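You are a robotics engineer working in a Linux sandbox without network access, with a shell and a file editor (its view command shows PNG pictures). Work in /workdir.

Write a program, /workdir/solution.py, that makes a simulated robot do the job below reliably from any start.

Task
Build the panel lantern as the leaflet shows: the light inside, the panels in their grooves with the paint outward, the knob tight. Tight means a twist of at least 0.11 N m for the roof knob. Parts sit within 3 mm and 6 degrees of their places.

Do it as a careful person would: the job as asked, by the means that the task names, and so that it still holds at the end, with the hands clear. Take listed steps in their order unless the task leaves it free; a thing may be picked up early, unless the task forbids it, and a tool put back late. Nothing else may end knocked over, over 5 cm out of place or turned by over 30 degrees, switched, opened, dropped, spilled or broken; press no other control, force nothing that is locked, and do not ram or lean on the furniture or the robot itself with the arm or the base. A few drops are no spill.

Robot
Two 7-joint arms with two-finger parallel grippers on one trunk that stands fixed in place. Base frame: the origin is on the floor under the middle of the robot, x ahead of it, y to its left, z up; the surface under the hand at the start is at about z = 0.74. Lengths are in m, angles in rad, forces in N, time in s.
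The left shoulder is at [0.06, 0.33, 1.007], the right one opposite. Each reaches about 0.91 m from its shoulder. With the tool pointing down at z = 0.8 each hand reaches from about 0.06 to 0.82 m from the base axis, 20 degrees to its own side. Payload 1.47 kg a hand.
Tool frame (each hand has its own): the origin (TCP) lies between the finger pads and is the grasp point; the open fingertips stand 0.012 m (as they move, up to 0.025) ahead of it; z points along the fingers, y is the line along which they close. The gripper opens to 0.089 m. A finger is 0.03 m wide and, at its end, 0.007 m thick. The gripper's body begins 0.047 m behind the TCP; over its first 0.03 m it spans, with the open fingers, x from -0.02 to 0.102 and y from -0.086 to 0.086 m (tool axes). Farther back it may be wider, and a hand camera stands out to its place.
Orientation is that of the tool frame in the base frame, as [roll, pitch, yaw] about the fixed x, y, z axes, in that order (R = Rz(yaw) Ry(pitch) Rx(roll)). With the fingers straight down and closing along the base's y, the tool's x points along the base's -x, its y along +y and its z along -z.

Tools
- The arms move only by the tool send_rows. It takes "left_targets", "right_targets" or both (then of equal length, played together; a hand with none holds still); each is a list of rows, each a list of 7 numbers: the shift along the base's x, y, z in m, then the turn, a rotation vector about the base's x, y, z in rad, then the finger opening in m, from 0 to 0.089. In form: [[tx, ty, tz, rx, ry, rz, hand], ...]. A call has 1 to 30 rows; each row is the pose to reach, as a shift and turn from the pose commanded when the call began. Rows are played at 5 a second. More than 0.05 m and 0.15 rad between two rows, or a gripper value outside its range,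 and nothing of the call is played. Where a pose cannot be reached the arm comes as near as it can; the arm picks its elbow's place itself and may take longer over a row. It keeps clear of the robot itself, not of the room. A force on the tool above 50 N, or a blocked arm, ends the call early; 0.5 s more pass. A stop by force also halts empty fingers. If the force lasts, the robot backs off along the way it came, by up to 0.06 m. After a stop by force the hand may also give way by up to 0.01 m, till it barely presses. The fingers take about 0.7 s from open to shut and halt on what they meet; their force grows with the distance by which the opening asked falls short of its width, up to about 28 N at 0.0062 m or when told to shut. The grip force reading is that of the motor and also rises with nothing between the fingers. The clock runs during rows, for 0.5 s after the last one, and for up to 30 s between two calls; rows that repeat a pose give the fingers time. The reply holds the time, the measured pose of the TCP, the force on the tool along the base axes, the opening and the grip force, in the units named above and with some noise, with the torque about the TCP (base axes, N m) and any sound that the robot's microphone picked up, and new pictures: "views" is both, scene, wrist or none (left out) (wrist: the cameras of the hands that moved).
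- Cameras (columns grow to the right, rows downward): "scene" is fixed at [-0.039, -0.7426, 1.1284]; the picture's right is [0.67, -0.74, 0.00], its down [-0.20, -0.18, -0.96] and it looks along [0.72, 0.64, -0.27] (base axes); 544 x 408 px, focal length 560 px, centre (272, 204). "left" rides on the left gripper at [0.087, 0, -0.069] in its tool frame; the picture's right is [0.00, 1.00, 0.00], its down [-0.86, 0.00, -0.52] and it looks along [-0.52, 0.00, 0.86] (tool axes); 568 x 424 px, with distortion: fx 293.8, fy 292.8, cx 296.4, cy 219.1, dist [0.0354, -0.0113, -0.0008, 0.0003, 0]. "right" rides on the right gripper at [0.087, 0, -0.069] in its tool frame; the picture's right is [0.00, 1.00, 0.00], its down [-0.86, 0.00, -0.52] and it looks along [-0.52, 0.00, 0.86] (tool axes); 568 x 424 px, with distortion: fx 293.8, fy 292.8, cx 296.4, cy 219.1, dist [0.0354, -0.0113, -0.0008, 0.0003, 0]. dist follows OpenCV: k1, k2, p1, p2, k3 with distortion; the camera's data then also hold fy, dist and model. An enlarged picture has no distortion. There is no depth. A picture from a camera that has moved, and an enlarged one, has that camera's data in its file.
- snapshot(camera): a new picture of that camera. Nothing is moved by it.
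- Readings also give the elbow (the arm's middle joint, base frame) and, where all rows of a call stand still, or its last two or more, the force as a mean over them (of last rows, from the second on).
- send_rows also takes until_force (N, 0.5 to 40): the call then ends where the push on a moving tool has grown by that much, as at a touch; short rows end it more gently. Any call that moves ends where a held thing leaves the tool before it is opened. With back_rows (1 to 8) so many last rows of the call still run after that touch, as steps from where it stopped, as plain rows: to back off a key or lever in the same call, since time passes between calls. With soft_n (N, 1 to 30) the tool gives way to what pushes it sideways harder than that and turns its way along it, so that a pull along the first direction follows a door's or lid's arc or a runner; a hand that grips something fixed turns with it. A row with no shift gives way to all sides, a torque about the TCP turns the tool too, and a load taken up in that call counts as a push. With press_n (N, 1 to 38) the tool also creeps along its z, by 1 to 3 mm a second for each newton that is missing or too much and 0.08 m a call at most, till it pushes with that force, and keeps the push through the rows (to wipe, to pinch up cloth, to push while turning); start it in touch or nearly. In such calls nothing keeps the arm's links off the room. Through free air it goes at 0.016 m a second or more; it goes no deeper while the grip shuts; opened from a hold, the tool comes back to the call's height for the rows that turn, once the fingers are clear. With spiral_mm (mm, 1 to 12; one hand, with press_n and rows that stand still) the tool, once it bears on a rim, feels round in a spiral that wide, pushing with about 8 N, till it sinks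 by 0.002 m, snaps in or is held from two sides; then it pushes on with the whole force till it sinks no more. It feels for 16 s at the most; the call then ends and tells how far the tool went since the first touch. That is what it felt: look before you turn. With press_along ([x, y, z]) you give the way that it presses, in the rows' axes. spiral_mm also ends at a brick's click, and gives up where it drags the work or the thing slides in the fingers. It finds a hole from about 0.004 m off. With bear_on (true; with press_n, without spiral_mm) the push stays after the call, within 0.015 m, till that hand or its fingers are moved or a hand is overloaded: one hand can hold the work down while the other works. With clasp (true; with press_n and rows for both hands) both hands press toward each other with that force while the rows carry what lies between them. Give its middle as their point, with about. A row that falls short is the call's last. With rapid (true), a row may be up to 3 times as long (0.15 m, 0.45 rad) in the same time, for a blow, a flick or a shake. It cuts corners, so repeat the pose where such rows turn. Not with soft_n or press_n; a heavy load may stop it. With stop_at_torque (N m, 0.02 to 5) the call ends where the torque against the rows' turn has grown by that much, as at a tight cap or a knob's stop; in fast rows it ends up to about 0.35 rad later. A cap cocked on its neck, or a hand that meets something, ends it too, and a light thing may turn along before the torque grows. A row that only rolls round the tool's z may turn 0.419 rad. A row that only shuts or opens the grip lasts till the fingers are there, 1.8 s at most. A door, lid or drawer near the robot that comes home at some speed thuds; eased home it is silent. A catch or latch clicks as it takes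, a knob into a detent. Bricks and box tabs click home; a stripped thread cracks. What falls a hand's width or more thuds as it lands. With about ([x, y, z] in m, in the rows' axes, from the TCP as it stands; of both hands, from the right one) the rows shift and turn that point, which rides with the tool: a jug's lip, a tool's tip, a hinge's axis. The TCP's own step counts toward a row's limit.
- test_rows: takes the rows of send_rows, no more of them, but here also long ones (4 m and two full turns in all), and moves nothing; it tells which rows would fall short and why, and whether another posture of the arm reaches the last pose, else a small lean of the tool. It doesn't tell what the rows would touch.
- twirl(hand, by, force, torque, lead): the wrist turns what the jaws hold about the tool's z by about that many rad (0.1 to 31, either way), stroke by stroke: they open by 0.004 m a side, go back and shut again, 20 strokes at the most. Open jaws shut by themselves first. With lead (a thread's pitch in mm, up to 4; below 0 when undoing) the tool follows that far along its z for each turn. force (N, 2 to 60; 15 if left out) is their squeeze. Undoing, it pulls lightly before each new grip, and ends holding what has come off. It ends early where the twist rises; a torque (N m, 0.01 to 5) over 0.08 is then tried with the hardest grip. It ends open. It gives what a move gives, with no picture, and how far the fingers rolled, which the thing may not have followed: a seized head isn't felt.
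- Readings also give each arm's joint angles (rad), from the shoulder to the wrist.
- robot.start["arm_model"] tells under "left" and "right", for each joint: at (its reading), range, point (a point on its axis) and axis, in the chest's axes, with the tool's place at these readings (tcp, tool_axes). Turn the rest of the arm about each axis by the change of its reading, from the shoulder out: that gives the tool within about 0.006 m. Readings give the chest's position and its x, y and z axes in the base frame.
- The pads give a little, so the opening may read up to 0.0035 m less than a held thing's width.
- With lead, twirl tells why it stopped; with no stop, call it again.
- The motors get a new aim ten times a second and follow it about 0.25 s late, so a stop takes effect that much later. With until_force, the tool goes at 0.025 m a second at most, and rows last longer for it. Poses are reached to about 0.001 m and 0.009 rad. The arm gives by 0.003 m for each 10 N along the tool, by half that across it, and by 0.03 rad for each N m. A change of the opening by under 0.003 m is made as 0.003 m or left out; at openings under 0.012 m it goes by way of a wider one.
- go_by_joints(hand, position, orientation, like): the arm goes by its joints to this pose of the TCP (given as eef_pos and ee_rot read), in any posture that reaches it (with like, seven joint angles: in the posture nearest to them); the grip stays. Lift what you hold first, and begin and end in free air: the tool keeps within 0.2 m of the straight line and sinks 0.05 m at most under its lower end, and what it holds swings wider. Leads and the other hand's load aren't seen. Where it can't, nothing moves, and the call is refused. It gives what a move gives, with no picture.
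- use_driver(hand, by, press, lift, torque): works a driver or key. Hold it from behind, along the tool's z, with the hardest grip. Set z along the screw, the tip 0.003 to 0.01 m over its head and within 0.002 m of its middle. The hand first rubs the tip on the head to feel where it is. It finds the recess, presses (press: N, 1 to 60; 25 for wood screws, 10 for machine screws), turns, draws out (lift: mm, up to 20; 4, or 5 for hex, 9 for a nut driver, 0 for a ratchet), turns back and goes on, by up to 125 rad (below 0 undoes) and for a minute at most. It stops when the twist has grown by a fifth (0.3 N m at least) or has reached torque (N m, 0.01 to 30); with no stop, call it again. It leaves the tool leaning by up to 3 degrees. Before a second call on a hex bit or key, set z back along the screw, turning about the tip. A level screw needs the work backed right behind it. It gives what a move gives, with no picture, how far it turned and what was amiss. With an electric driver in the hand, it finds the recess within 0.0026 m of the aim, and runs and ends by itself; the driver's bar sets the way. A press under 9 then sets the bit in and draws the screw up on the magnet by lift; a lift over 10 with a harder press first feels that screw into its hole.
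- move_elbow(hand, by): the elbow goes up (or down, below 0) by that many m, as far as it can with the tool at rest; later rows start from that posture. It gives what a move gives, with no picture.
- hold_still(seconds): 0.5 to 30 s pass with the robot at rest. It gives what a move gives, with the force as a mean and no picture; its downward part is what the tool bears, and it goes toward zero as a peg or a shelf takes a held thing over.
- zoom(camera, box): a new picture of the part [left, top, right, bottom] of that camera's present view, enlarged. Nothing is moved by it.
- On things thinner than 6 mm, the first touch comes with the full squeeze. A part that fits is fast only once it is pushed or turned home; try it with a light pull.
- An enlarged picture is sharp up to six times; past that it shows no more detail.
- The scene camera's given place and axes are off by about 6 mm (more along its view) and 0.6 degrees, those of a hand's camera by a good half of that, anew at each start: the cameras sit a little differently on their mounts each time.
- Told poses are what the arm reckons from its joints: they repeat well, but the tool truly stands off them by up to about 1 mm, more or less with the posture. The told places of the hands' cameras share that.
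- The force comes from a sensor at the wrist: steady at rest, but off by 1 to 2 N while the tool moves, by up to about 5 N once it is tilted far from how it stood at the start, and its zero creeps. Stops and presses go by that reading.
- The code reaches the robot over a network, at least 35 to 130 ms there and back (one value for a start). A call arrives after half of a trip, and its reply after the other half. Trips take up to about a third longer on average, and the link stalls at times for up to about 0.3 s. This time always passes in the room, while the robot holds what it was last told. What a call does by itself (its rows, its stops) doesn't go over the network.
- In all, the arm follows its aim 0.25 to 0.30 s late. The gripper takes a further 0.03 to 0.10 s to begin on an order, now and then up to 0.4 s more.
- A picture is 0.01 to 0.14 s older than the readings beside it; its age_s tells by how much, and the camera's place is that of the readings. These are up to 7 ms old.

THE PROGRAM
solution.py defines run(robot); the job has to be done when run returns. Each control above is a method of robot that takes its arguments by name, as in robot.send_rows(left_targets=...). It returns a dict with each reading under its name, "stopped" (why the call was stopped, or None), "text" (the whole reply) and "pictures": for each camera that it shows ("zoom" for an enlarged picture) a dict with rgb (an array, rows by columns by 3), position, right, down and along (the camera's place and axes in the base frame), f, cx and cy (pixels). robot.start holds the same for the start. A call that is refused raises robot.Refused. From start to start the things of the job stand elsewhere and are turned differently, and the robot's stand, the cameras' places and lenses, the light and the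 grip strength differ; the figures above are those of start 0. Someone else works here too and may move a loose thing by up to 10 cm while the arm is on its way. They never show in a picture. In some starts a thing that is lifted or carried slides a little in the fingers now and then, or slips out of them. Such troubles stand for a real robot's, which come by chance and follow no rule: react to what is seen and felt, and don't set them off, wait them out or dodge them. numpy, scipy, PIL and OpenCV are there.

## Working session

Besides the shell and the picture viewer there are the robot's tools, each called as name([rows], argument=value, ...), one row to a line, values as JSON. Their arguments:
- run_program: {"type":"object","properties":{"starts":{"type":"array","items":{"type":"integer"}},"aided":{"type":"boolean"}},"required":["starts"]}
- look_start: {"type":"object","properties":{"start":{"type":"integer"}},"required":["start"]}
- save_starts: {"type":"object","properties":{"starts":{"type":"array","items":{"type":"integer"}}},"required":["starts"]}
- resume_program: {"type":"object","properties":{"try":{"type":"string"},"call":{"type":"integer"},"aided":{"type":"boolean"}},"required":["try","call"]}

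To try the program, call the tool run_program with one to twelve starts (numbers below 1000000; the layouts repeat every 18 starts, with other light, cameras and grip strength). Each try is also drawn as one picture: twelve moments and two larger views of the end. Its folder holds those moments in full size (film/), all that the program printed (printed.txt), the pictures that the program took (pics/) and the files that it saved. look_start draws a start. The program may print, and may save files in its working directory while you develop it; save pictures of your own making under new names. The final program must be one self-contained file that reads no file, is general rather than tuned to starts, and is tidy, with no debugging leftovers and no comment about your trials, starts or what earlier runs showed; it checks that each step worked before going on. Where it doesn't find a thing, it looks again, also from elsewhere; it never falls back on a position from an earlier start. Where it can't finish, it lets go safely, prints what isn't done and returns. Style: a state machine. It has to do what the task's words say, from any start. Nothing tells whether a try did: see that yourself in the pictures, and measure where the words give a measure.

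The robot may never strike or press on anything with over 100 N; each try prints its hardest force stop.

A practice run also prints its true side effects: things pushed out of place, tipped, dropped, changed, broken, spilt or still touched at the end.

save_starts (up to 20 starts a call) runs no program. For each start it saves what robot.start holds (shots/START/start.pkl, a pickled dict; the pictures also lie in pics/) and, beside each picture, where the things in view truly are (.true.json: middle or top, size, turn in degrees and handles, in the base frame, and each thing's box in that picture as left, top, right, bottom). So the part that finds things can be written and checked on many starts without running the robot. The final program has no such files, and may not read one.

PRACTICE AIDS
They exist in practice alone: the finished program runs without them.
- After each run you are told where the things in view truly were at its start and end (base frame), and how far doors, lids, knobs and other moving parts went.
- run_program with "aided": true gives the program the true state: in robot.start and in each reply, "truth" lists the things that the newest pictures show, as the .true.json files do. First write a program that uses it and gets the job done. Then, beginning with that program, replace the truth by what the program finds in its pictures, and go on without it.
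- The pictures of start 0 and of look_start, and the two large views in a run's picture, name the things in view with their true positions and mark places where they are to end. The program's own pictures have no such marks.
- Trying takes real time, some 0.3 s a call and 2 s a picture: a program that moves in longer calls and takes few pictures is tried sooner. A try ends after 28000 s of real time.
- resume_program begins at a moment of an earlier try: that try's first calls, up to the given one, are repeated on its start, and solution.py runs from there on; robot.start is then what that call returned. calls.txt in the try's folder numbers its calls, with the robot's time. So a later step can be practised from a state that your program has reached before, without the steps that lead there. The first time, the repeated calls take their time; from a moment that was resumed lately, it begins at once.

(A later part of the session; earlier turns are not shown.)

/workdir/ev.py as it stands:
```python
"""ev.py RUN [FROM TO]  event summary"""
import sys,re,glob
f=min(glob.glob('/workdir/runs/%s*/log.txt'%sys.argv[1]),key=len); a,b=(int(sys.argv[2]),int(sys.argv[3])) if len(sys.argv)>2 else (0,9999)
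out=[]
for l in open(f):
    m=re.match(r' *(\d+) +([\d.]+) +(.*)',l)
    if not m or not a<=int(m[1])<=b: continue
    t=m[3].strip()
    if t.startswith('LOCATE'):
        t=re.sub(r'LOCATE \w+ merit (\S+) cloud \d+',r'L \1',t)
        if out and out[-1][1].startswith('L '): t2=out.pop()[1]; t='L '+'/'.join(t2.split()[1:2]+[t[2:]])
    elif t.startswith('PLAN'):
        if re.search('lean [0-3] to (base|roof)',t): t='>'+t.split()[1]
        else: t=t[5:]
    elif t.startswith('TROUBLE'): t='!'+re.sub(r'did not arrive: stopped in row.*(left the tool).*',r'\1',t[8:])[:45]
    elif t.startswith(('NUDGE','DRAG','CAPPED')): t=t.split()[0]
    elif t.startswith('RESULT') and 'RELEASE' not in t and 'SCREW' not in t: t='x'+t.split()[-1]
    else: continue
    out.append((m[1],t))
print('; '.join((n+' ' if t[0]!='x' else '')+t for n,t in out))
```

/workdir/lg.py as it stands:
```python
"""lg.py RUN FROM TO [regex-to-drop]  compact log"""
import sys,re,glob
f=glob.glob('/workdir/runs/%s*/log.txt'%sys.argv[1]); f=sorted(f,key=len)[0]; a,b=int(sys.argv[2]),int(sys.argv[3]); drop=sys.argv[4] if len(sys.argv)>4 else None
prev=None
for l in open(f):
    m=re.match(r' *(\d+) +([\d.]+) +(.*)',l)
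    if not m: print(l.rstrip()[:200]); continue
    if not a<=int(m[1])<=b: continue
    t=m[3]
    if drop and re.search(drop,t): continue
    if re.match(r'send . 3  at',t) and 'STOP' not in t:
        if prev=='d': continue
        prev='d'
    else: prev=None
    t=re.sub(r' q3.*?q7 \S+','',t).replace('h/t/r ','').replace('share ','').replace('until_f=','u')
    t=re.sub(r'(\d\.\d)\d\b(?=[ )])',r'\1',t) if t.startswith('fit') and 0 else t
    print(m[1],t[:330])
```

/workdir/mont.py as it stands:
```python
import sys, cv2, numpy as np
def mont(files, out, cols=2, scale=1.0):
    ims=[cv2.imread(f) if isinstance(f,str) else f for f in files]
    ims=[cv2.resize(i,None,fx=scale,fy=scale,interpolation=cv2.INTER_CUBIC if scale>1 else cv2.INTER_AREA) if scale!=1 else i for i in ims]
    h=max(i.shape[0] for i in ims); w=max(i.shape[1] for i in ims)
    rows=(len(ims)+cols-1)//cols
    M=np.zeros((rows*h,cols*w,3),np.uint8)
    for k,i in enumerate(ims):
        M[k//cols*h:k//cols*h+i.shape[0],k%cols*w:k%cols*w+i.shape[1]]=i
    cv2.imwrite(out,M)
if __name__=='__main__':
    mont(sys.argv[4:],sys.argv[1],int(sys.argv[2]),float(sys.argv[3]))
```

```bash
cd /workdir; python3 lg.py 028_start7 440 470 | cut -c1-220; cat dev/drop.py dev/want.py
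```

```text
440 fit panel [440] 0.61 n 144 d (1.05 0.99 0.01 | -1.13 -0.09 -0.10) at 549.3 214.4 798.1 T -2.8 3.9 7.9 y-0 t1
441 send l 7 u4 at 532.0 224.7 849.2 -26.3 91.3 0.1 F [0.8 1.2 1.9] Tz -0.24 gap 74.8 STOP row 7 (left hand): the arm was blocked; the commanded pose 
441 GAUGE panel 3 left panel try 3
442 send l 3  at 527.9 217.7 858.4 -26.3 91.3 0.1 F [0.8 1.2 2.2] Tz -0.24 gap 74.8 
443 send l 16 u3 at 527.5 214.6 840.5 -26.4 91.8 0.1 F [0.9 1.1 2.1] Tz -0.24 gap 74.8 STOP row 13 (left hand): the arm was blocked; the commanded pose
444 send l 5  at 531.4 224.9 877.2 -26.4 91.1 0.0 F [1.  1.1 2. ] Tz -0.24 gap 74.8 
444 ALIGN panel 3 left panel try 3
445 fit panel [445] 0.66 n 145 d (0.62 0.98 0.01 | -0.87 0.07 0.00) at 549.5 212.9 798.8 T -4.1 4.5 9.2 y-1 t1
446 send l 8 u4 at 529.4 227.9 855.3 -26.6 92.0 0.0 F [0.8 1.1 1.6] Tz -0.22 gap 74.8 STOP row 8 (left hand): the arm was blocked; the commanded pose 
446 GAUGE panel 3 left panel try 4
447 send l 3  at 525.6 220.6 863.2 -26.6 92.0 -0.0 F [1.2 1.1 2.1] Tz -0.27 gap 74.8 
448 send l 18 u3 at 524.9 217.8 846.4 -26.8 92.4 -0.0 F [1.  1.2 1.9] Tz -0.26 gap 74.8 STOP row 13 (left hand): the arm was blocked; the commanded pose
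449 send l 5  at 529.3 228.1 883.9 -26.9 92.4 -0.0 F [1.  0.5 1.7] Tz -0.16 gap 74.8 
449 ALIGN panel 3 left panel try 4
450 fit panel [450] 0.59 n 144 d (0.82 3.46 0.07 | 4.26 -0.30 -0.08) at 551.5 212.8 799.8 T -4.4 5.4 15.3 y-0 t2
451 send l 7 u4 at 532.8 227.9 853.0 -26.4 87.9 0.5 F [0.7 1.3 1.7] Tz -0.24 gap 74.8 
452 fit panel [452] 0.68 n 147 d (0.23 0.01 -6.65 | -1.79 0.18 0.30) at 549.5 216.2 760.4 T -4.5 5.6 22.6 y-1 t2
452 fit panel block [452] 0.60 n 45 d (-1.66 0.87 -0.12 | 0.00 0.00 -0.26) at 608.1 184.7 739.9 T 1.9 -0.7 0.1 y-0 t0
453 send l 3  at 529.8 229.4 857.0 -27.1 89.8 -0.1 F [0.7 1.1 1.9] Tz -0.23 gap 74.8 
462 fit panel [462] 0.67 n 147 d (0.15 -1.17 -0.27 | -1.16 0.02 0.16) at 546.6 216.0 765.5 T -4.3 6.2 22.5 y-1 t1
462 fit panel block [462] 0.52 n 25 d (-0.16 -1.99 -0.29 | 0.00 0.00 0.02) at 609.8 183.7 739.7 T 0.2 0.3 0.3 y-0 t0
462 TROUBLE the panel block is not where it was
462 RECOVER panel 3 left panel try 4
463 send l 8  at 529.1 229.1 975.2 -26.8 89.8 -0.0 F [0.8 1.3 1.9] Tz -0.25 gap 74.8 
463 ALIGN panel 3 left panel try 0
464 send l 2  at 528.4 229.7 975.3 -27.2 90.8 0.1 F [0.9 1.2 1.8] Tz -0.26 gap 74.8 
465 fit panel [465] 0.55 n 148 d (0.01 -0.36 0.01 | -0.33 0.17 0.64) at 547.2 215.7 883.6 T -4.4 6.5 22.4 y-1 t1
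466 send l 25 u4 at 528.8 229.7 859.3 -27.7 91.2 -0.2 F [0.6 1.4 1.9] Tz -0.25 gap 74.8 
467 fit panel [467] 0.68 n 149 d (-1.15 -2.83 -0.40 | -2.40 0.62 0.46) at 545.8 217.1 767.3 T -4.3 6.0 22.7 y-2 t1
467 fit panel block [467] 0.41 n 22 d (1.60 -1.64 0.01 | 0.00 0.00 1.50) at 610.2 185.4 740.0 T -0.2 -1.4 -0.0 y-2 t0
467 TROUBLE the panel block is not where it was
467 RECOVER panel 3 left panel try 0
468 send l 8  at 528.9 230.1 975.3 -27.7 91.2 -0.2 F [1.  1.1 2.1] Tz -0.25 gap 74.8 
468 ALIGN panel 3 left panel try 0
469 send l 18  at 549.2 225.4 1087.3 -12.0 10.2 -0.2 F [0.1 0.7 0.7] Tz -0.03 gap 74.8 
470 go_b l 0  at 549.0 225.0 1086.9 -12.0 10.1 0.2 F [-0.1  0.1  0.6] Tz -0.01 gap 74.8 
_DICE=[None]; _DROPPED=set()
def _force_drop(self):
    """opens the fingers somewhere on the way"""
    m=self.move; arm=self.take_turn(m.arm); dice=_DICE[0]
    hover=shifted(m.target@inverse(m.part.local),(m.entry+8*MM)*UP)
    route=self.planner.route(arm,hover,self.body(arm)); path=arm.path(route[0]+route[1],0.035)
    k=int(dice.integers(len(path))); n=len(path); path=(path+[path[-1]]*2)[:k+2]
    if k>26: arm.play(path[:k-26]); path=path[k-26:]; k=26
    rows=[[*map(float,(p-arm.aim)[:3,3]),*map(float,turn_between(arm.aim,p)),0.0 if i<k else min(.089,m.grasp.width+0.008)] for i,p in enumerate(path)]
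    self.link.call('send_rows',**{arm.side+'_targets':rows[:30]}); arm.aim=arm.pose; arm.opening=0.0; arm.set_fingers(0)
    log('FORCED DROP',m.part.shape.name,k,'of',n)
    raise Trouble('forced drop')
_al=Job.align
def _align(self):
    m=self.move
    if _DICE[0] is None: _DICE[0]=np.random.default_rng(int(self.arms[1].mount[0,3]*1e7)%100000+globals().get('SEED',0))
    if m.part not in _DROPPED and m.host in (self.bench.base,self.bench.roof):
        _DROPPED.add(m.part)
        if _DICE[0].random()<ODDS[m.part.shape.name]: _force_drop(self)
    return _al(self)
Job.align=_align
_ch=Job.choose
def _choose(self):
    if self.link.readings['time_s']>CAP: log('CAPPED'); return State.FINISH
    return _ch(self)
Job.choose=_choose
ODDS=dict(light=.5,post=.2,panel=.45,roof=.8,knob=.3); CAP=2000
```

```bash
cd /workdir; grep -E "^ *(42[5-9]|43[0-9]|44[0-3]) " runs/028_start7/log.txt | cut -c1-330; sed -n 120,190p src/10_geometry.py
```

```text
425  765.1    send l 6  at 513.3 121.3 1085.8 h/t/r 45.6 0.3 0.6 F [0.3 0.1 0. ] Tz -0.02 gap 74.8 q3 0.0 q5 -0.0 q6 1.5/1.5 q7 1.2/1.2 
426  767.3    go_b l 0  at 514.2 120.9 1087.0 h/t/r -24.7 10.0 0.1 F [0.4 0.3 0.5] Tz -0.02 gap 74.8 q3 0.0 q5 0.0 q6 1.2/1.2 q7 0.0/0.0 
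427  770.3    send l 12  at 514.1 119.4 1087.2 h/t/r -24.8 89.8 0.1 F [0.6 1.1 2.4] Tz -0.21 gap 74.8 q3 -0.0 q5 0.0 q6 -1.2/-1.2 q7 -0.0/0.0 
428  772.2    send l 6  at 534.6 222.3 952.7 h/t/r -26.6 90.1 0.1 F [0.4 1.1 2.2] Tz -0.19 gap 74.8 q3 -0.0 q5 -0.5 q6 -1.7/-1.3 q7 -0.0/-2.0 
429  772.2     fit panel [429] share 0.93 n 137 d (0.25 -0.30 -0.43 | -0.34 0.02 -0.10) at 548.3 215.3 882.3 T 0.6 -0.1 0.7 y-0 t1
430  777.5    send l 24 until_f=4 at 535.0 221.3 882.5 h/t/r -26.4 90.6 0.2 F [0.6 1.  2. ] Tz -0.21 gap 74.8 q3 0.4 q5 -0.6 q6 -1.6/-1.5 q7 -0.4/-2.4 STOP row 20 (left hand): the arm was blocked (forearm on somethi
430  777.5 GAUGE panel 3 left panel try 1
431  778.8    send l 3  at 531.5 215.1 889.8 h/t/r -26.4 90.6 0.2 F [1.1 1.1 1.9] Tz -0.25 gap 74.8 q3 0.5 q5 -0.6 q6 -1.6/-1.5 q7 -0.5/-2.4 
432  785.3    send l 30 until_f=3 at 531.2 211.8 836.9 h/t/r -26.6 91.1 -0.1 F [1.3 0.8 1.6] Tz -0.22 gap 74.8 q3 0.7 q5 -0.8 q6 -1.4/-1.6 q7 -0.9/-2.6 STOP row 30 (left hand): the arm was blocked (forearm on somethi
433  787.4    send l 7  at 534.9 221.0 910.7 h/t/r -26.7 90.7 0.3 F [1.1 0.8 1.9] Tz -0.2 gap 74.8 q3 0.8 q5 -0.6 q6 -1.4/-1.4 q7 -0.8/-2.3 
433  787.4 ALIGN panel 3 left panel try 1
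434  789.0    send l 4  at 535.6 222.7 958.8 h/t/r -26.8 90.4 -0.0 F [1.5 0.7 2.1] Tz -0.22 gap 74.8 q3 1.0 q5 -0.5 q6 -1.3/-1.3 q7 -0.7/-2.0 
435  789.0     fit panel [435] share 0.67 n 144 d (0.82 2.91 0.00 | 0.30 0.06 0.20) at 551.7 213.3 884.0 T -1.4 1.6 5.0 y-0 t0
436  795.7    send l 24 until_f=4 at 533.2 224.4 847.3 h/t/r -26.8 90.4 -0.0 F [0.6 1.  2.2] Tz -0.21 gap 74.8 q3 0.7 q5 -0.8 q6 -1.4/-1.6 q7 -0.9/-2.5 STOP row 24 (left hand): the arm was blocked; the commanded pose
436  795.7 GAUGE panel 3 left panel try 2
437  797.0    send l 3  at 529.1 217.8 855.4 h/t/r -26.8 90.4 -0.1 F [1.  1.6 1.8] Tz -0.31 gap 74.8 q3 0.7 q5 -0.7 q6 -1.4/-1.6 q7 -0.9/-2.5 
438  799.9    send l 16 until_f=3 at 528.7 213.8 839.6 h/t/r -27.3 90.8 -0.2 F [1.1 1.2 2.2] Tz -0.26 gap 74.8 q3 0.7 q5 -0.8 q6 -1.4/-1.6 q7 -0.9/-2.6 STOP row 12 (left hand): the arm was blocked; the commanded pose
439  801.5    send l 5  at 532.7 225.0 875.5 h/t/r -26.6 90.4 0.1 F [0.7 1.1 2. ] Tz -0.21 gap 74.8 q3 0.8 q5 -0.7 q6 -1.4/-1.5 q7 -0.8/-2.4 
439  801.5 ALIGN panel 3 left panel try 2
440  801.5     fit panel [440] share 0.61 n 144 d (1.05 0.99 0.01 | -1.13 -0.09 -0.10) at 549.3 214.4 798.1 T -2.8 3.9 7.9 y-0 t1
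441  805.4    send l 7 until_f=4 at 532.0 224.7 849.2 h/t/r -26.3 91.3 0.1 F [0.8 1.2 1.9] Tz -0.24 gap 74.8 q3 0.7 q5 -0.8 q6 -1.4/-1.6 q7 -0.9/-2.5 STOP row 7 (left hand): the arm was blocked; the commanded pose 
441  805.4 GAUGE panel 3 left panel try 3
442  806.6    send l 3  at 527.9 217.7 858.4 h/t/r -26.3 91.3 0.1 F [0.8 1.2 2.2] Tz -0.24 gap 74.8 q3 0.7 q5 -0.7 q6 -1.4/-1.6 q7 -0.9/-2.6 
443  809.7    send l 16 until_f=3 at 527.5 214.6 840.5 h/t/r -26.4 91.8 0.1 F [0.9 1.1 2.1] Tz -0.24 gap 74.8 q3 0.7 q5 -0.8 q6 -1.4/-1.7 q7 -0.9/-2.6 STOP row 13 (left hand): the arm was blocked; the commanded pose


# ---------------------------------------------------------------- solids

def boxes(*spans):
    """Boxes as [low corner, high corner], from spans (x0, x1, y0, y1, z0, z1) in mm."""
    return np.sort(np.array(spans, float).reshape(-1, 3, 2), axis=2).transpose(0, 2, 1) * MM


def round_boxes(radius, z0, z1):
    """Spans of three boxes that together come close to an upright cylinder."""
    return [(-a * radius, a * radius, -b * radius, b * radius, z0, z1)
            for a, b in ((0.97, 0.35), (0.73, 0.73), (0.35, 0.97))]


def skin(solids, step=8 * MM):
    """Points all over the faces of some boxes."""
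    out = []
    for low, high in solids:
        axes = [np.linspace(a, b, int(np.ceil((b - a) / step)) + 1) for a, b in zip(low, high)]
        grid = np.stack(np.meshgrid(*axes), -1).reshape(-1, 3)
        out.append(grid[(np.isclose(grid, low) | np.isclose(grid, high)).any(1)])
    return np.concatenate(out)


def distance_to(points, frame, solids):
    """How far each point is from the nearest of the boxes; below 0 inside."""
    local = carry(inverse(frame), points)[:, None]
    beyond = np.maximum(solids[:, 0] - local, local - solids[:, 1])
    return (np.linalg.norm(np.maximum(beyond, 0), axis=2) + np.minimum(beyond.max(2), 0)).min(1)


def hidden_by(points, eye, frame, solids, grow):
    """Which points the boxes, grown on all sides, hide from the eye."""
    back = inverse(frame)
    start = carry(back, eye)
    way = carry(back, points) - start
    way = np.where(np.abs(way) < 1e-9, 1e-9, way)[:, None]
    a, b = (solids[:, 0] - grow - start) / way, (solids[:, 1] + grow - start) / way
    enter, leave = np.minimum(a, b).max(2), np.maximum(a, b).min(2)
    return ((enter < leave) & (enter < 1) & (leave > 0)).any(1)


def tip_ahead(gap):
    """How far the fingertips stand ahead of the TCP."""
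    return 0.0247 - 0.0127 * (max(gap, 0) / 0.089) ** 2.6


def finger_boxes(gap):
    g, tip = gap / 2 / MM, tip_ahead(gap) / MM
    spans = []
    for s in (1, -1):
        spans += [(-15, 15, s * g, s * (g + 7), tip - 52, tip),
                  (-10, 10, s * g, s * (g + 15), tip - 50, tip - 12),
                  (-14, 14, s * g, s * (g + 22), tip - 60, tip - 42),
                  (-9, 9, s * g, s * (g + 38), tip - 72, tip - 52),
                  (-9, 9, s * g, s * (55 + 0.72 * g), tip - 100, tip - 61)]
    return boxes(*spans)


HAND_BOXES = boxes((-30, 30, -52, 52, -160, -47), (-56, -30, -20, 20, -118, -72),
                   (66, 104, -22, 22, -102, -58), (30, 80, -8, 8, -125, -82), (-45, 45, -45, 45, -290, -160))
HAND_SKIN = skin(HAND_BOXES, 12 * MM)


@functools.cache
def hand_skin(gap):
    return np.concatenate([skin(finger_boxes(gap)), HAND_SKIN])
```

```bash
cd /workdir; cat dev/log.py 2>/dev/null | head -120; ls dev; cat build.py
```

```text
debug.py
drop.py
e1.py
e10.py
e11.py
e2.py
e3.py
e4.py
e5.py
e6.py
e7.py
e8.py
e9.py
ed.py
fit0.py
h0.py
h1.py
h2.py
off.py
off2.py
rect.py
t1.py
t2.py
t3.py
t4.py
t5.py
t6.py
t7.py
t8.py
t9.py
torq.py
truth.py
want.py
x1.py
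x2.py
x3.py
x4.py
x5.py
x6.py
xlib.py
"""build.py final | dev [RUN CALL [STATE]] [+extra.py]"""
import sys,glob,pickle,base64
src=''.join(open(f).read() for f in sorted(glob.glob('/workdir/src/*.py')))
args=[a for a in sys.argv[1:] if a[0]!='+']
if args[0]=='dev':
    src+=open('/workdir/dev/debug.py').read()
    if len(args)>1:
        S=[s for s in pickle.load(open(f'/workdir/runs/{args[1]}/states.pkl','rb')) if pickle.loads(s)['call']==int(args[2]) and (len(args)<4 or pickle.loads(s)['state']==args[3])]
        print([pickle.loads(s)['state'] for s in S])
        src=src.replace('RESUME=None','RESUME=%r'%base64.b64encode(S[0]).decode())
    for a in sys.argv[1:]:
        if a[0]=='+': src+='\n'+open(a[1:]).read()
compile(src,'s','exec'); open('/workdir/solution.py','w').write(src)
```

```bash
cd /workdir; for r in "10 527 556" "10 611 622" "10 657 666" "12 783 792"; do set -- $r; echo "== $r"; python3 lg.py 028_start$1 $2 $3 | cut -c1-170; done
```

```text
== 10 527 556
527 send l 15  at 379.4 419.5 1079.5 -0.4 30.2 0.2 F [ 0.3 -0.5 -0.5] Tz 0.04 gap 88.8 
528 send r 20  at 582.8 141.6 895.6 134.6 0.1 0.2 F [ 0.1 -0.2 -0.3] Tz -0.03 gap 85.6 
529 send r 18 u6 at 585.8 144.6 819.4 134.6 0.1 0.1 F [ 0.6 -0.4 -0.7] Tz -0.02 gap 85.6 
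530 fit panel [530] 0.92 n 136 d (-0.25 -0.82 -1.62 | 0.39 0.05 0.11) at 639.9 90.0 764.0 T -0.9 0.7 0.0 y0 t90
531 send r 8 u6 at 586.7 143.4 780.3 134.6 0.1 0.1 F [ 0.4 -0.1 -0.6] Tz -0.02 gap 85.6 
532 send r 5 u3 at 586.4 143.4 775.6 134.6 0.1 0.1 F [ 0.  -0.4  0. ] Tz -0.03 gap 85.6 
533 send r 2  at 586.8 143.4 780.2 134.6 0.1 0.1 F [ 0.  -0.3 -0.6] Tz -0.02 gap 85.6 
534 send r 1  at 586.6 143.4 780.0 134.6 0.1 0.1 F [ 0.4 -0.1 -0.3] Tz -0.02 gap 74.4 
535 send r 4  at 586.1 143.4 801.5 134.6 0.1 0.1 F [ 0.  -0.3  0.1] Tz -0.02 gap 74.4 
535 ALIGN panel 3 right panel try 0
536 send r 4  at 580.2 138.0 906.0 134.6 0.1 0.3 F [ 0.2 -0.3 -1.3] Tz -0.02 gap 74.4 
537 send r 8  at 431.2 4.1 1086.5 134.6 0.1 0.1 F [ 0.4 -0.3 -0.5] Tz -0.03 gap 74.4 
538 go_b r 0  at 431.9 4.1 1087.6 42.0 10.1 -0.1 F [ 0.2 -0.5 -0.5] Tz -0.02 gap 74.4 
539 send r 12  at 431.8 3.8 1086.3 42.0 89.9 0.2 F [ 0.6 -0.1 -0.7] Tz 0.02 gap 74.4 
540 send r 8  at 576.6 150.8 957.6 -6.7 90.0 0.0 F [ 0.3  0.1 -0.5] Tz -0.09 gap 74.4 
541 fit panel [541] 0.96 n 138 d (-0.50 -0.73 -1.32 | -0.10 -0.03 -0.13) at 592.4 149.4 881.3 T 0.5 -0.5 1.7 y-0 t0
541 fit panel block [541] 1.00 n 24 d (-0.62 -0.60 -0.29 | 0.00 0.00 -0.20) at 662.2 141.0 739.7 T -0.2 -0.0 0.3 y0 t0
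542 send r 24 u4 at 576.7 150.8 957.7 -6.7 90.0 -0.0 F [ 0.6 -0.2 -0.4] Tz -0.05 gap 74.4 
543 fit panel [543] 0.96 n 138 d (-0.00 -0.10 0.08 | -0.03 0.00 -0.08) at 592.4 149.5 881.5 T 0.5 -0.5 1.5 y-0 t0
543 fit panel block [543] 1.00 n 23 d (-0.09 -0.02 -0.24 | 0.00 0.00 -0.05) at 662.2 140.9 739.8 T -0.2 0.1 0.2 y0 t0
544 send r 24 u4 at 577.1 150.2 944.2 -6.7 89.9 0.0 F [ 0.4  0.1 -0.9] Tz -0.09 gap 74.4 
545 fit panel [545] 0.95 n 137 d (0.47 -0.26 -0.14 | 0.07 -0.10 -0.02) at 592.3 148.5 867.8 T 0.5 -0.5 1.2 y-0 t0
545 fit panel block [545] 1.00 n 23 d (-0.20 0.34 -0.26 | 0.00 0.00 0.03) at 661.8 140.8 739.7 T 0.2 0.2 0.3 y0 t0
546 send r 21 u4 at 577.2 148.5 934.0 -6.7 90.0 0.0 F [ 0.6  0.  -0.6] Tz -0.08 gap 74.4 
547 fit panel [547] 0.94 n 137 d (-0.14 0.16 0.15 | -0.10 0.04 -0.08) at 592.7 146.9 857.8 T 0.1 0.1 1.2 y-0 t0
548 send r 20 u4 at 577.9 147.9 933.4 -6.7 90.0 -0.0 F [ 0.3  0.2 -0.6] Tz -0.11 gap 74.4 
549 fit panel [549] 0.94 n 138 d (-0.08 0.11 -0.59 | -0.06 0.01 0.04) at 593.6 146.3 856.6 T 0.2 -0.3 1.4 y-0 t0
550 send r 19 u4 at 578.0 147.9 933.5 -6.7 89.9 0.0 F [ 0.   0.1 -0.7] Tz -0.09 gap 74.4 
550 INSERT panel 3 right panel try 0
551 send r 30 u3 at 577.3 145.3 912.6 -6.6 89.9 0.0 F [ 0.5  0.1 -0.5] Tz -0.09 gap 74.4 
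552 send r 30 u3 at 577.6 144.0 910.4 -6.8 89.9 0.0 F [ 0.2  0.1 -0.7] Tz -0.08 gap 74.4 
553 send r 30 u3 at 576.8 143.2 901.1 -6.5 89.8 0.0 F [ 0.8  0.3 -0.5] Tz -0.12 gap 74.4 
553 TROUBLE send_rows was refused: row 1 steps farther than a row can; nothing moved
553 RECOVER panel 3 right panel try 0
554 send r 4  at 576.7 143.4 958.6 -6.5 89.8 0.0 F [ 0.4 -0.2 -0.9] Tz -0.05 gap 74.4 
554 ALIGN panel 3 right panel try 0
555 send r 2  at 577.8 148.6 959.7 -7.0 90.2 0.1 F [ 0.5 -0.1 -0.3] Tz -0.07 gap 74.4 
556 fit panel [556] 0.94 n 137 d (0.06 0.31 0.36 | 0.31 0.01 -0.06) at 594.1 147.0 883.3 T 0.2 0.1 1.7 y0 t0
== 10 611 622
611 send l 21  at 501.3 143.2 895.8 46.6 0.3 0.1 F [ 0.1 -0.1 -0.5] Tz 0.01 gap 86.0 
612 send l 20 u6 at 501.4 142.9 797.1 46.5 0.3 0.2 F [ 0.2 -0.2 -0.2] Tz 0.0 gap 86.0 
613 fit panel [613] 0.91 n 155 d (-0.39 -0.97 -1.17 | 0.28 -0.02 0.03) at 449.7 88.4 741.7 T 1.4 0.4 -0.0 y-0 t90
614 send l 8 u6 at 500.1 142.5 758.2 46.5 0.7 0.3 F [ 0.2  0.1 -0.4] Tz 0.01 gap 86.0 
615 send l 5 u3 at 500.2 142.5 753.0 46.5 0.7 0.2 F [-0.1  0.  -0.3] Tz 0.0 gap 86.0 
616 send l 2  at 499.9 142.6 758.2 46.5 0.7 0.2 F [ 0.3 -0.1 -1. ] Tz -0.01 gap 86.0 
617 send l 1  at 502.7 141.8 767.2 46.8 0.5 -0.3 F [-3.9  3.1 16.3] Tz -0.06 gap 0.0 
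618 send l 1  at 502.6 141.5 766.8 46.8 0.5 -0.3 F [ 0.4 -0.2 -0.4] Tz 0.0 gap 85.6 
619 send l 2  at 499.8 141.9 783.3 46.8 0.5 -0.0 F [ 0.5  0.3 -0.8] Tz 0.0 gap 85.6 
620 move l 0 by=0.15 at 500.0 141.9 783.2 46.9 0.5 -0.0 F [ 0.4  0.2 -0.5] Tz 0.0 gap 85.6 
621 send l 2  at 502.7 142.8 792.3 46.9 0.5 -0.1 F [ 0.2 -0.2 -0.3] Tz 0.0 gap 85.6 
621 TROUBLE the panel is not where it was
621 RECOVER panel 3 left panel try 0
621 SURVEY panel 3 
622 send l 13  at 510.1 130.7 1110.2 -0.1 30.2 0.1 F [ 0.3 -0.4 -0.6] Tz 0.03 gap 85.6 
== 10 657 666
657 send l 21  at 499.7 145.7 896.5 48.7 0.4 0.4 F [ 0.3  0.2 -0.7] Tz 0.01 gap 85.6 
658 send l 20 u6 at 500.5 146.4 798.0 48.7 0.4 0.4 F [ 0.2 -0.1 -0.5] Tz 0.0 gap 85.6 
659 fit panel [659] 0.90 n 155 d (-0.17 -1.11 -1.24 | 0.39 0.02 -0.06) at 449.7 88.4 741.5 T 1.3 0.5 0.1 y0 t90
660 send l 8 u6 at 499.3 145.2 758.9 48.7 0.4 0.4 F [ 0.5 -0.1 -0.4] Tz 0.01 gap 85.6 
661 send l 5 u3 at 499.3 145.0 754.4 48.7 0.4 0.4 F [ 0.2  0.1 -0.2] Tz 0.01 gap 85.6 
662 send l 2  at 498.9 145.3 759.0 48.7 0.4 0.4 F [ 0.   0.3 -0.6] Tz 0.01 gap 85.6 
663 send l 1  at 502.0 143.9 768.2 48.6 0.3 0.0 F [ 0.6 -0.2  0.4] Tz 0.0 gap 4.8 STOP row 1 (left hand): the force on the tool passed its limit a
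664 send l 1  at 501.5 143.7 766.3 48.6 0.3 0.2 F [ 0.4  0.  -0.8] Tz 0.0 gap 86.0 
665 send l 2  at 501.4 143.9 790.8 48.6 0.3 0.1 F [ 0.6  0.  -0.5] Tz -0.01 gap 86.0 
665 TROUBLE the panel is not where it was
665 RECOVER panel 3 left panel try 0
665 SURVEY panel 3 
666 send l 13  at 509.2 130.1 1108.6 0.1 30.1 -0.1 F [ 0.3 -0.1 -0.8] Tz 0.0 gap 86.0 
== 12 783 792
783 send l 19  at 539.6 242.6 896.8 47.6 0.5 0.8 F [-0.7  0.5  0.4] Tz 0.02 gap 88.3 
784 send l 20 u6 at 539.5 242.8 798.0 47.6 0.5 0.8 F [-0.4  0.4  0.4] Tz 0.02 gap 88.3 
785 fit panel [785] 0.79 n 155 d (-1.13 -0.98 0.06 | 1.04 -0.03 -0.68) at 488.5 187.9 742.0 T 1.8 0.7 -1.2 y0 t90
786 send l 8 u6 at 538.7 243.0 760.3 47.6 1.6 0.2 F [-0.2  0.6  0.2] Tz 0.03 gap 88.3 
787 send l 5 u3 at 538.4 243.1 755.8 47.7 1.6 0.2 F [-0.5  0.5  0.2] Tz 0.02 gap 88.3 
788 send l 2  at 538.3 243.2 760.1 47.7 1.6 0.2 F [-0.4  0.6  0. ] Tz 0.02 gap 88.3 
789 send l 1  at 541.6 243.0 769.2 47.8 1.3 0.1 F [-0.6  0.6 -0.2] Tz 0.02 gap 0.0 STOP row 1 (left hand): the force on the tool passed its limit a
790 send l 1  at 541.4 243.0 769.4 47.8 1.4 -0.0 F [-0.4  0.3 -0.1] Tz 0.02 gap 86.1 
791 send l 2  at 541.7 243.1 794.9 47.8 1.4 -0.0 F [-0.5  0.5 -0.1] Tz 0.02 gap 86.1 
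791 TROUBLE the panel is not where it was
791 RECOVER panel 2 left panel try 0
791 SURVEY panel 2 
792 send l 13  at 509.9 130.6 1110.2 -0.2 30.5 0.1 F [ 0.3 -0.7 -0.4] Tz 0.1 gap 86.1 
```

```bash
cd /workdir; ls runs/028_start9/ov_4[2-4]* runs/028_start8/ov_10* runs/028_start11/ov_5[5-7]* runs/028_start16/ov_* | tail -40 | tr '\n' ' '; for s in 6 7 8 13 15 16 17; do echo "== $s"; python3 ev.py 028_start$s | cut -c1-1500; done
```

```text
runs/028_start16/ov_294.jpg runs/028_start16/ov_296.jpg runs/028_start16/ov_298.jpg runs/028_start16/ov_309.jpg runs/028_start16/ov_311.jpg runs/028_start16/ov_318.jpg runs/028_start16/ov_320.jpg runs/028_start16/ov_322.jpg runs/028_start16/ov_333.jpg runs/028_start16/ov_335.jpg runs/028_start16/ov_342.jpg runs/028_start16/ov_344.jpg runs/028_start16/ov_346.jpg runs/028_start8/ov_1001.jpg runs/028_start8/ov_1003.jpg runs/028_start8/ov_1009.jpg runs/028_start8/ov_1011.jpg runs/028_start8/ov_1013.jpg runs/028_start8/ov_1019.jpg runs/028_start8/ov_1021.jpg runs/028_start8/ov_1023.jpg runs/028_start8/ov_103.jpg runs/028_start8/ov_1030.jpg runs/028_start8/ov_1032.jpg runs/028_start8/ov_1039.jpg runs/028_start8/ov_1041.jpg runs/028_start8/ov_1043.jpg runs/028_start8/ov_1049.jpg runs/028_start8/ov_1051.jpg runs/028_start8/ov_1053.jpg runs/028_start8/ov_108.jpg runs/028_start9/ov_424.jpg runs/028_start9/ov_426.jpg runs/028_start9/ov_428.jpg runs/028_start9/ov_434.jpg runs/028_start9/ov_436.jpg runs/028_start9/ov_438.jpg runs/028_start9/ov_444.jpg runs/028_start9/ov_446.jpg runs/028_start9/ov_448.jpg == 6
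28 DRAG; 40 >light; 64 >post; 98 >post; 127 >post; 135 !the right hand left the tool; 164 L 0.62/0.72 mid 540 -56 806 lean 0 T 0.4 -0.4 0.3 y-0 t0; 167 >post; 211 L 0.43/0.53/0.59 mid 625 -69 806 lean 0 T 0.2 -0.5 0.3 y-0 t0; 215 >panel; x9.9; 275 >panel; 319 L 0.64/0.61/0.59 mid 609 94 756 lean 73 T 0.7 -1.3 0.5 y-1 t73; 319 panel lean 73 to panel block w 75 ov 26; 366 !the left hand left the tool; 405 L 0.70/0.67/0.63 mid 554 186 764 lean 90 T 0.7 -0.3 -0.1 y-0 t90; 405 panel lean 90 to panel block w 75 ov 10; 457 >panel; 486 panel lean 9 to base w 4 ov 28; 510 >panel; 572 >roof; 606 L 0.76/0.72 mid 546 -287 759 lean 0 T -0.4 -0.9 0.6 y1 t0; 611 >roof; 631 >knob; 634 !the knob is not where it was; 641 >knob; 685 L 0.65/0.66/0.63 mid 657 -173 755 lean 180 T -0.3 -0.0 0.2 y0 t180; 685 knob lean 180 to table lean 95 w 28 ov 11; 731 L 0.58/0.68/0.63 mid 600 -184 752 lean 73 T -0.4 -0.7 0.2 y-0 t73; 731 knob lean 73 to table lean 5 w 28 ov 11; 737 !the right hand left the tool; 773 L 0.58/0.66/0.63 mid 612 -170 752 lean 73 T 0.1 -0.9 0.5 y0 t73; 773 knob lean 73 to table lean 0 w 28 ov 3; 799 >knob
== 7
45 DRAG; 57 >light; 77 >post; x13.2; 130 >post; x12.7; 177 >post; 223 >post; x12.9; 264 >panel; 283 >panel; 327 L 0.43/0.62/0.67 mid 574 -23 806 lean 0 T -0.4 0.4 0.1 y0 t0; 331 >panel; 375 L 0.68/0.70/0.65 mid 593 139 764 lean 90 T -0.1 -0.3 0.1 y-1 t90; 375 panel lean 90 to table lean 90 w 75 ov 26; 415 L 0.74/0.71 mid 500 101 742 lean 90 T -0.6 -0.4 -0.1 y-0 t90; 415 panel lean 90 to panel block w 75 ov 26; 462 !the panel block is not where it was; 467 !the panel block is not where it was; 511 L 0.48/0.66/0.64 mid 483 281 742 lean 90 T 0.0 -0.9 0.0 y-1 t90; 511 panel lean 90 to panel block w 75 ov 26; 541 !the panel block is not where it was; 595 !the panel is not where it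 was; 620 L 0.72/0.75 mid 509 238 756 lean 108 T 0.7 -0.8 0.3 y180 t109; 620 panel lean 108 to panel block w 75 ov 12; 633 !the right hand did not arrive: out of reach; 637 !the right hand did not arrive: out of reach; 639 !send_rows was refused: row 1 steps farther th; 641 !send_rows was refused: row 1 steps farther th
== 8
28 DRAG; 39 >light; 65 >post; 88 >post; x12.6; x13.1; x13.0; 156 >post; 230 L 0.12/0.16/0.44/0.24/0.20/0.65 mid 740 -279 805 lean 1 T -1.2 1.0 0.5 y0 t0; 232 >post; 271 >post; 299 >panel; 318 >panel; 362 L 0.64/0.55/0.62 mid 550 -132 741 lean 90 T -0.8 2.0 1.1 y0 t90; 362 panel lean 90 to panel block w 75 ov 10; 382 !the panel block is not where it was; 387 !the panel block is not where it was; 432 L 0.63/0.68/0.67 mid 720 255 742 lean 90 T -0.2 0.5 -0.1 y1 t90; 432 panel lean 90 to panel block w 75 ov 26; 451 !the panel block is not where it was; 456 !the panel block is not where it was; 497 L 0.63/0.68/0.70 mid 721 255 742 lean 90 T -0.5 0.2 0.1 y1 t90; 497 panel lean 90 to panel block w 75 ov 26; 516 !the panel is not seen in the fingers; 521 !the panel block is not where it was; 570 L 0.58/0.64/0.68 mid 662 262 742 lean 90 T -0.4 -0.2 -0.1 y1 t90; 570 panel lean 90 to panel block w 75 ov 8; 609 >panel; 644 >panel; 688 L 0.30/0.30/0.68 mid 650 147 792 lean 2 T -0.7 0.0 -0.0 y-180 t2; 690 >panel; x85.7; x86.0; x-7.0; x-6.8; 795 !the left hand did not arrive: out of reach; x-6.8; 849 !the left hand did not arrive: out of reach; 891 !the panel is not where it was; 926 L 0.27/0.33/0.69 mid 572 191 799 lean 13 T -0.0 -0.2 -0.5 y-0 t12; 926 panel lean 13 to panel block w 75 ov 30; 949 >panel; 979 panel lean 6 to base w 4 ov 28; 1023 L 0.72/0.68/0.64 mid 711 42 754 lean 105 T -0.5 0.5 0.1 y1 t106; 1023 NUDGE; 1053 L 0.74/0.73 mid 705 48 756 lean 107 T -0.2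 0.2 -1.0 y-180 t107; 10
== 13
28 DRAG; 40 >light; 74 L 0.71/0.76 mid 610 238 759 lean 2 T 0.5 -0.6 -0.8 y0 t0; 76 >light; 99 >post; 119 >post; x12.5; 170 >post; 199 >post; 230 >panel; 274 L 0.67/0.65/0.66 mid 668 -42 753 lean 100 T -0.3 -0.4 0.6 y0 t100; 278 >panel; 298 panel lean 100 to table lean 100 w 75 ov 20; 334 L 0.40/0.78 mid 538 -240 742 lean 90 T -0.4 -0.9 0.3 y0 t90; 334 panel lean 90 to panel block w 75 ov 26; 373 >panel; 398 >panel; 445 L 0.71/0.61/0.64 mid 685 -94 742 lean 90 T -1.0 -0.5 0.1 y-0 t90; 445 panel lean 90 to table lean 90 w 75 ov 26; 482 L 0.75/0.72 mid 540 -240 741 lean 90 T -0.8 -0.3 0.6 y0 t90; 482 panel lean 90 to panel block w 75 ov 10; 535 >panel; 570 panel lean 5 to panel block w 75 ov 31; 616 panel lean 4 to base w 4 ov 28; 653 L 0.75/0.77 mid 558 142 754 lean 106 T 0.1 -0.7 0.9 y180 t107; 653 panel lean 106 to panel block w 75 ov 24; x14.0; 759 >panel; 794 >roof; 828 L 0.81/0.85 mid 614 -470 760 lean 0 T -1.1 -0.5 0.3 y-0 t0; 830 >roof; 850 >knob; 884 L 0.58/0.75 mid 620 -330 753 lean 0 T -0.3 -0.0 -0.3 y-0 t0; 886 >knob
== 15
28 DRAG; 40 >light; 74 L 0.71/0.77 mid 621 219 759 lean 2 T 1.1 0.4 -1.3 y0 t0; 76 >light; 101 >post; 145 L 0.71/0.64/0.66 mid 655 -160 750 lean 90 T 1.1 -0.2 0.2 y-147 t90; 145 post lean 90 to table lean 90 w 20 ov 27; 180 L 0.64/0.77 mid 660 -482 749 lean 90 T 0.9 -0.2 0.6 y152 t90; 180 post lean 90 to table lean 0 w 20 ov 19; 193 !the post is not where it was; 218 L 0.68/0.74 mid 677 -457 750 lean 90 T 0.3 -0.8 0.2 y167 t90; 218 post lean 90 to table lean 0 w 20 ov 19; 233 >post; 260 >post; x12.4; x12.8; x13.3; 332 >post; x13.2; 372 >post; 397 >panel; 433 panel lean 4 to base w 4 ov 28; 468 L 0.45/0.74 mid 569 73 794 lean 38 T 0.9 0.2 0.0 y-0 t37; 468 panel lean 38 to table lean 95 w 75 ov 30; 503 L 0.73/0.74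 mid 495 222 742 lean 90 T 0.5 0.1 -0.5 y-0 t90; 503 panel lean 90 to panel block w 75 ov 26; 540 !the panel block is not where it was; 553 !the panel block is not where it was; 559 !the panel is not seen in the fingers; 585 L 0.70/0.72 mid 467 121 760 lean 113 T -0.1 -0.1 -1.0 y-180 t113; 585 panel lean 113 to panel block w 75 ov 29; 636 >panel; 660 panel lean 9 to panel block w 75 ov 31; 669 !the left hand left the tool; 695 L 0.76/0.79 mid 541 49 764 lean 89 T 0.1 -0.0 -0.2 y179 t90; 698 >panel; 742 L 0.69/0.65/0.64 mid 619 36 766 lean 90 T 1.3 -0.5 0.1 y-0 t90; 742 panel lean 90 to panel block w 75 ov 20; 757 !the panel is not seen in the fingers; 793 L 0.72/0.70/0.60 mid 476 152 742 lean 91 T 0.4 0.7 -0.2 y-0 t90; 793 NUDGE; 828 L 0.82/0.86 mid 484 69 764 lean 89 
== 16
30 >light; 65 L 0.70/0.76 mid 489 192 759 lean 2 T 0.6 -0.4 -0.8 y0 t0; 67 >light; 95 >post; 130 >post; 154 L 0.79 mid 565 -31 772 lean 90 T 0.2 -0.6 -0.0 y30 t90; 163 !the right hand did not arrive: out of reach; 178 L 0.77 mid 565 -31 772 lean 90 T 0.0 -0.6 -0.3 y21 t90; 187 !the right hand did not arrive: out of reach; 202 L 0.79 mid 565 -31 772 lean 90 T 0.0 -0.5 -0.2 y21 t90; 211 !the right hand did not arrive: out of reach; 226 L 0.80 mid 565 -31 772 lean 90 T -0.0 -0.6 0.3 y40 t90; 235 !the right hand did not arrive: out of reach; 250 L 0.73 mid 565 -32 772 lean 90 T 0.0 -0.4 -0.2 y25 t90; 259 !the right hand did not arrive: out of reach; 274 L 0.79 mid 565 -31 771 lean 90 T 0.0 -0.8 0.6 y31 t90; 283 !the right hand did not arrive: out of reach; 298 L 0.78 mid 565 -31 772 lean 90 T 0.0 -0.5 -0.3 y14 t90; 307 !the right hand did not arrive: out of reach; 322 L 0.77 mid 565 -31 772 lean 89 T 0.0 -0.5 -0.4 y13 t90; 331 !the right hand did not arrive: out of reach; 346 L 0.79 mid 565 -31 772 lean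 90 T 0.0 -0.7 -0.0 y26 t90; 355 !the right hand did not arrive: out of reach
== 17
28 DRAG; 40 >light; 65 >post; 85 >post; 117 >post; 157 >post; x12.3; 197 >panel; 227 >panel; 261 L 0.81/0.81 mid 493 40 742 lean 90 T 0.2 0.3 -0.1 y0 t90; 261 panel lean 90 to panel block w 75 ov 26; 299 >panel; 359 >panel; 384 >panel; 458 L 0.27/0.22/0.22/0.29/0.66/0.59 mid 658 124 764 lean 89 T -0.5 0.4 0.3 y-179 t90; 458 panel lean 89 to table lean 90 w 75 ov 26; 505 L 0.76/0.70/0.65 mid 481 220 742 lean 90 T 0.0 0.4 -0.1 y-179 t90; 505 panel lean 90 to panel block w 75 ov 26; 548 >panel; 574 >roof; 608 L 0.83/0.78 mid 542 -200 771 lean 11 T -0.5 0.2 0.7 y0 t11; 608 roof lean 11 to base w 36 ov 17; 626 >knob; 660 L 0.69/0.74 mid 658 -331 755 lean 180 T -0.4 0.2 -0.1 y-0 t180; 660 knob lean 180 to table lean 115 w 28 ov 11; 705 L 0.25/0.62/0.65 mid 650 -424 753 lean 73 T -0.9 -0.3 -0.5 y-0 t73; 705 knob lean 73 to table lean 0 w 28 ov 11; 725 >knob
```

```bash
cd /workdir; python3 mont.py /tmp/m.png 3 0.8 runs/028_start9/ov_424.jpg runs/028_start9/ov_444.jpg runs/028_start8/ov_1021.jpg runs/028_start8/ov_1051.jpg runs/028_start16/ov_346.jpg $(ls runs/028_start11/ov_5[5-7]* | tail -1); python3 lg.py 028_start11 545 572 | cut -c1-150; python3 lg.py 028_start16 155 164 | cut -c1-200
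```

```text
545 send l 3  at 516.0 -46.0 859.7 11.1 18.7 1.0 F [-0.6  0.4 -0.9] Tz -0.04 gap 20.0 
550 fit post [550] 0.94 n 80 d (0.08 -0.12 -0.17 | 0.16 0.09 -0.02) at 516.6 -44.0 764.1 T -0.0 -0.4 0.9 y0 t1
550 fit base [550] 0.88 n 25 d (-0.04 -0.09 -0.30 | 0.00 0.00 0.07) at 550.8 6.3 739.7 T -0.8 -0.3 0.3 y-0 t0
550 INSERT post 3 left post try 0
551 send l 7 u3 at 515.5 -46.1 856.1 11.0 19.2 1.1 F [-0.5  0.3 -1. ] Tz -0.04 gap 20.0 STOP row 7 (left hand): the force on the tool changed by as mu
551 RESULT post try 1 GAUGE off x -0.29..-0.22 y 0.14..0.21 left 12.8
551 GAUGE post 3 left post try 1
552 send l 3  at 516.5 -53.4 865.4 11.0 19.2 1.1 F [-0.3  0.4 -0.9] Tz -0.04 gap 20.0 
553 send l 11 u3 at 516.6 -53.6 857.3 11.0 19.2 1.0 F [-0.6  0.3 -0.1] Tz -0.03 gap 20.0 STOP row 7 (left hand): the force on the tool changed by as m
554 send l 4  at 515.4 -45.4 885.0 11.0 19.2 1.1 F [-0.5  0.3 -1. ] Tz -0.04 gap 20.0 
554 ALIGN post 3 left post try 1
555 fit post [555] 0.89 n 80 d (-0.11 -0.05 0.00 | 0.04 0.07 0.00) at 516.9 -44.0 789.4 T -0.4 -0.4 0.6 y0 t1
555 fit base [555] 0.95 n 39 d (-0.15 -0.11 -0.30 | 0.00 0.00 -0.15) at 550.7 6.2 739.7 T -0.7 -0.2 0.3 y0 t0
556 send l 5 u4 at 513.9 -43.7 862.2 11.2 19.7 0.6 F [-0.4  0.5 -1. ] Tz -0.03 gap 20.0 
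557 fit post [557] 0.94 n 81 d (0.15 0.31 0.00 | 0.00 -0.10 -0.00) at 516.4 -42.6 766.6 T -0.3 -1.2 0.4 y-0 t0
557 fit base [557] 0.90 n 29 d (0.40 0.26 -0.01 | 0.00 0.00 -0.03) at 551.0 6.5 740.0 T -1.0 -0.5 0.0 y0 t0
558 send l 3  at 515.3 -43.7 860.6 11.2 19.7 0.6 F [-0.4  0.3 -1.1] Tz -0.03 gap 20.0 
563 fit post [563] 0.91 n 82 d (-0.28 0.06 0.00 | -0.03 0.05 -0.09) at 516.7 -43.9 765.0 T -0.6 -0.9 1.0 y0 t0
563 fit base [563] 0.96 n 25 d (-0.19 0.00 -0.32 | 0.00 0.00 0.27) at 550.8 6.5 739.7 T -0.8 -0.5 0.3 y-0 t0
563 INSERT post 3 left post try 1
564 send l 8 u3 at 514.3 -45.0 853.1 11.1 19.7 0.7 F [-0.4  0.3 -1.1] Tz -0.04 gap 20.0 
565 send l 6 u4 at 514.2 -45.2 843.3 11.1 19.8 0.7 F [-0.5  0.2 -0.5] Tz -0.03 gap 20.0 STOP row 6 (left hand): the force on the tool changed by as mu
565 RESULT post try 1 RELEASE off x -0.23..-0.14 y 0.13..0.23 left 0.0
565 RELEASE post 3 left post try 1
566 send l 2  at 513.8 -45.5 843.2 11.1 19.8 0.7 F [ 0.3  0.3 -0.5] Tz -0.01 gap 20.0 
567 send l 1  at 513.8 -45.9 843.1 11.6 19.8 0.7 F [-0.5  0.4 -0.9] Tz -0.03 gap 34.4 
568 send l 4  at 513.5 -46.7 868.5 11.6 19.8 0.7 F [-0.5  0.1 -0.9] Tz -0.03 gap 34.4 
568 CHECK post 4 left post try 1
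569 send l 10  at 519.7 27.2 916.1 -33.2 30.0 -0.1 F [-0.4  0.2 -0.8] Tz -0.02 gap 34.4 
570 fit base [570] 0.85 n 80 d (-0.43 -0.34 -0.33 | 0.00 0.00 -0.14) at 550.5 6.1 739.7 T -0.5 -0.1 0.3 y-0 t0
570 fit post [570] 0.99 n 135 d (-0.81 -0.53 -0.12 | -0.30 0.13 -0.03) at 515.8 -45.1 747.6 T 0.2 -0.3 0.4 y-0 t0
570 CHOOSE post 4 
570 NUDGE post 4 
570 TROUBLE there is no way to take the post
570 RECOVER post 4 
570 SURVEY post 4 
571 send l 8  at 509.8 129.9 1109.7 0.1 30.4 -0.1 F [-0.8  0.4 -0.6] Tz -0.04 gap 34.4 
155 send r 12  at 555.5 16.8 926.3 100.6 -5.2 0.3 F [ 0.1 -0.1  0.4] Tz -0.01 gap 88.8 
157 send r 3  at 561.4 -14.5 950.2 100.6 -5.2 0.2 F [0.  0.1 0.6] Tz -0.01 gap 88.8 
159 send r 4  at 550.8 46.2 903.4 100.4 -4.7 -0.0 F [-0.1 -0.4  0.6] Tz 0.0 gap 88.8 
161 send r 3  at 558.1 42.0 907.9 100.1 -4.7 0.1 F [ 0.  -0.1  0.4] Tz -0.01 gap 88.8 
162 move r 0 by=0.15 at 558.3 41.8 907.5 100.1 -4.8 0.0 F [-0.1 -0.1  0.6] Tz -0.01 gap 88.8 
163 send r 3  at 564.3 37.9 911.0 100.1 -4.7 0.1 F [ 0.  -0.1  0.3] Tz 0.0 gap 88.8 
163 TROUBLE the right hand did not arrive: out of reach
163 RECOVER post 2 
163 SURVEY post 2 
164 send r 16  at 509.9 -250.3 1109.1 -0.2 30.0 -0.1 F [-0.2  0.   0.5] Tz -0.01 gap 88.8 
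```

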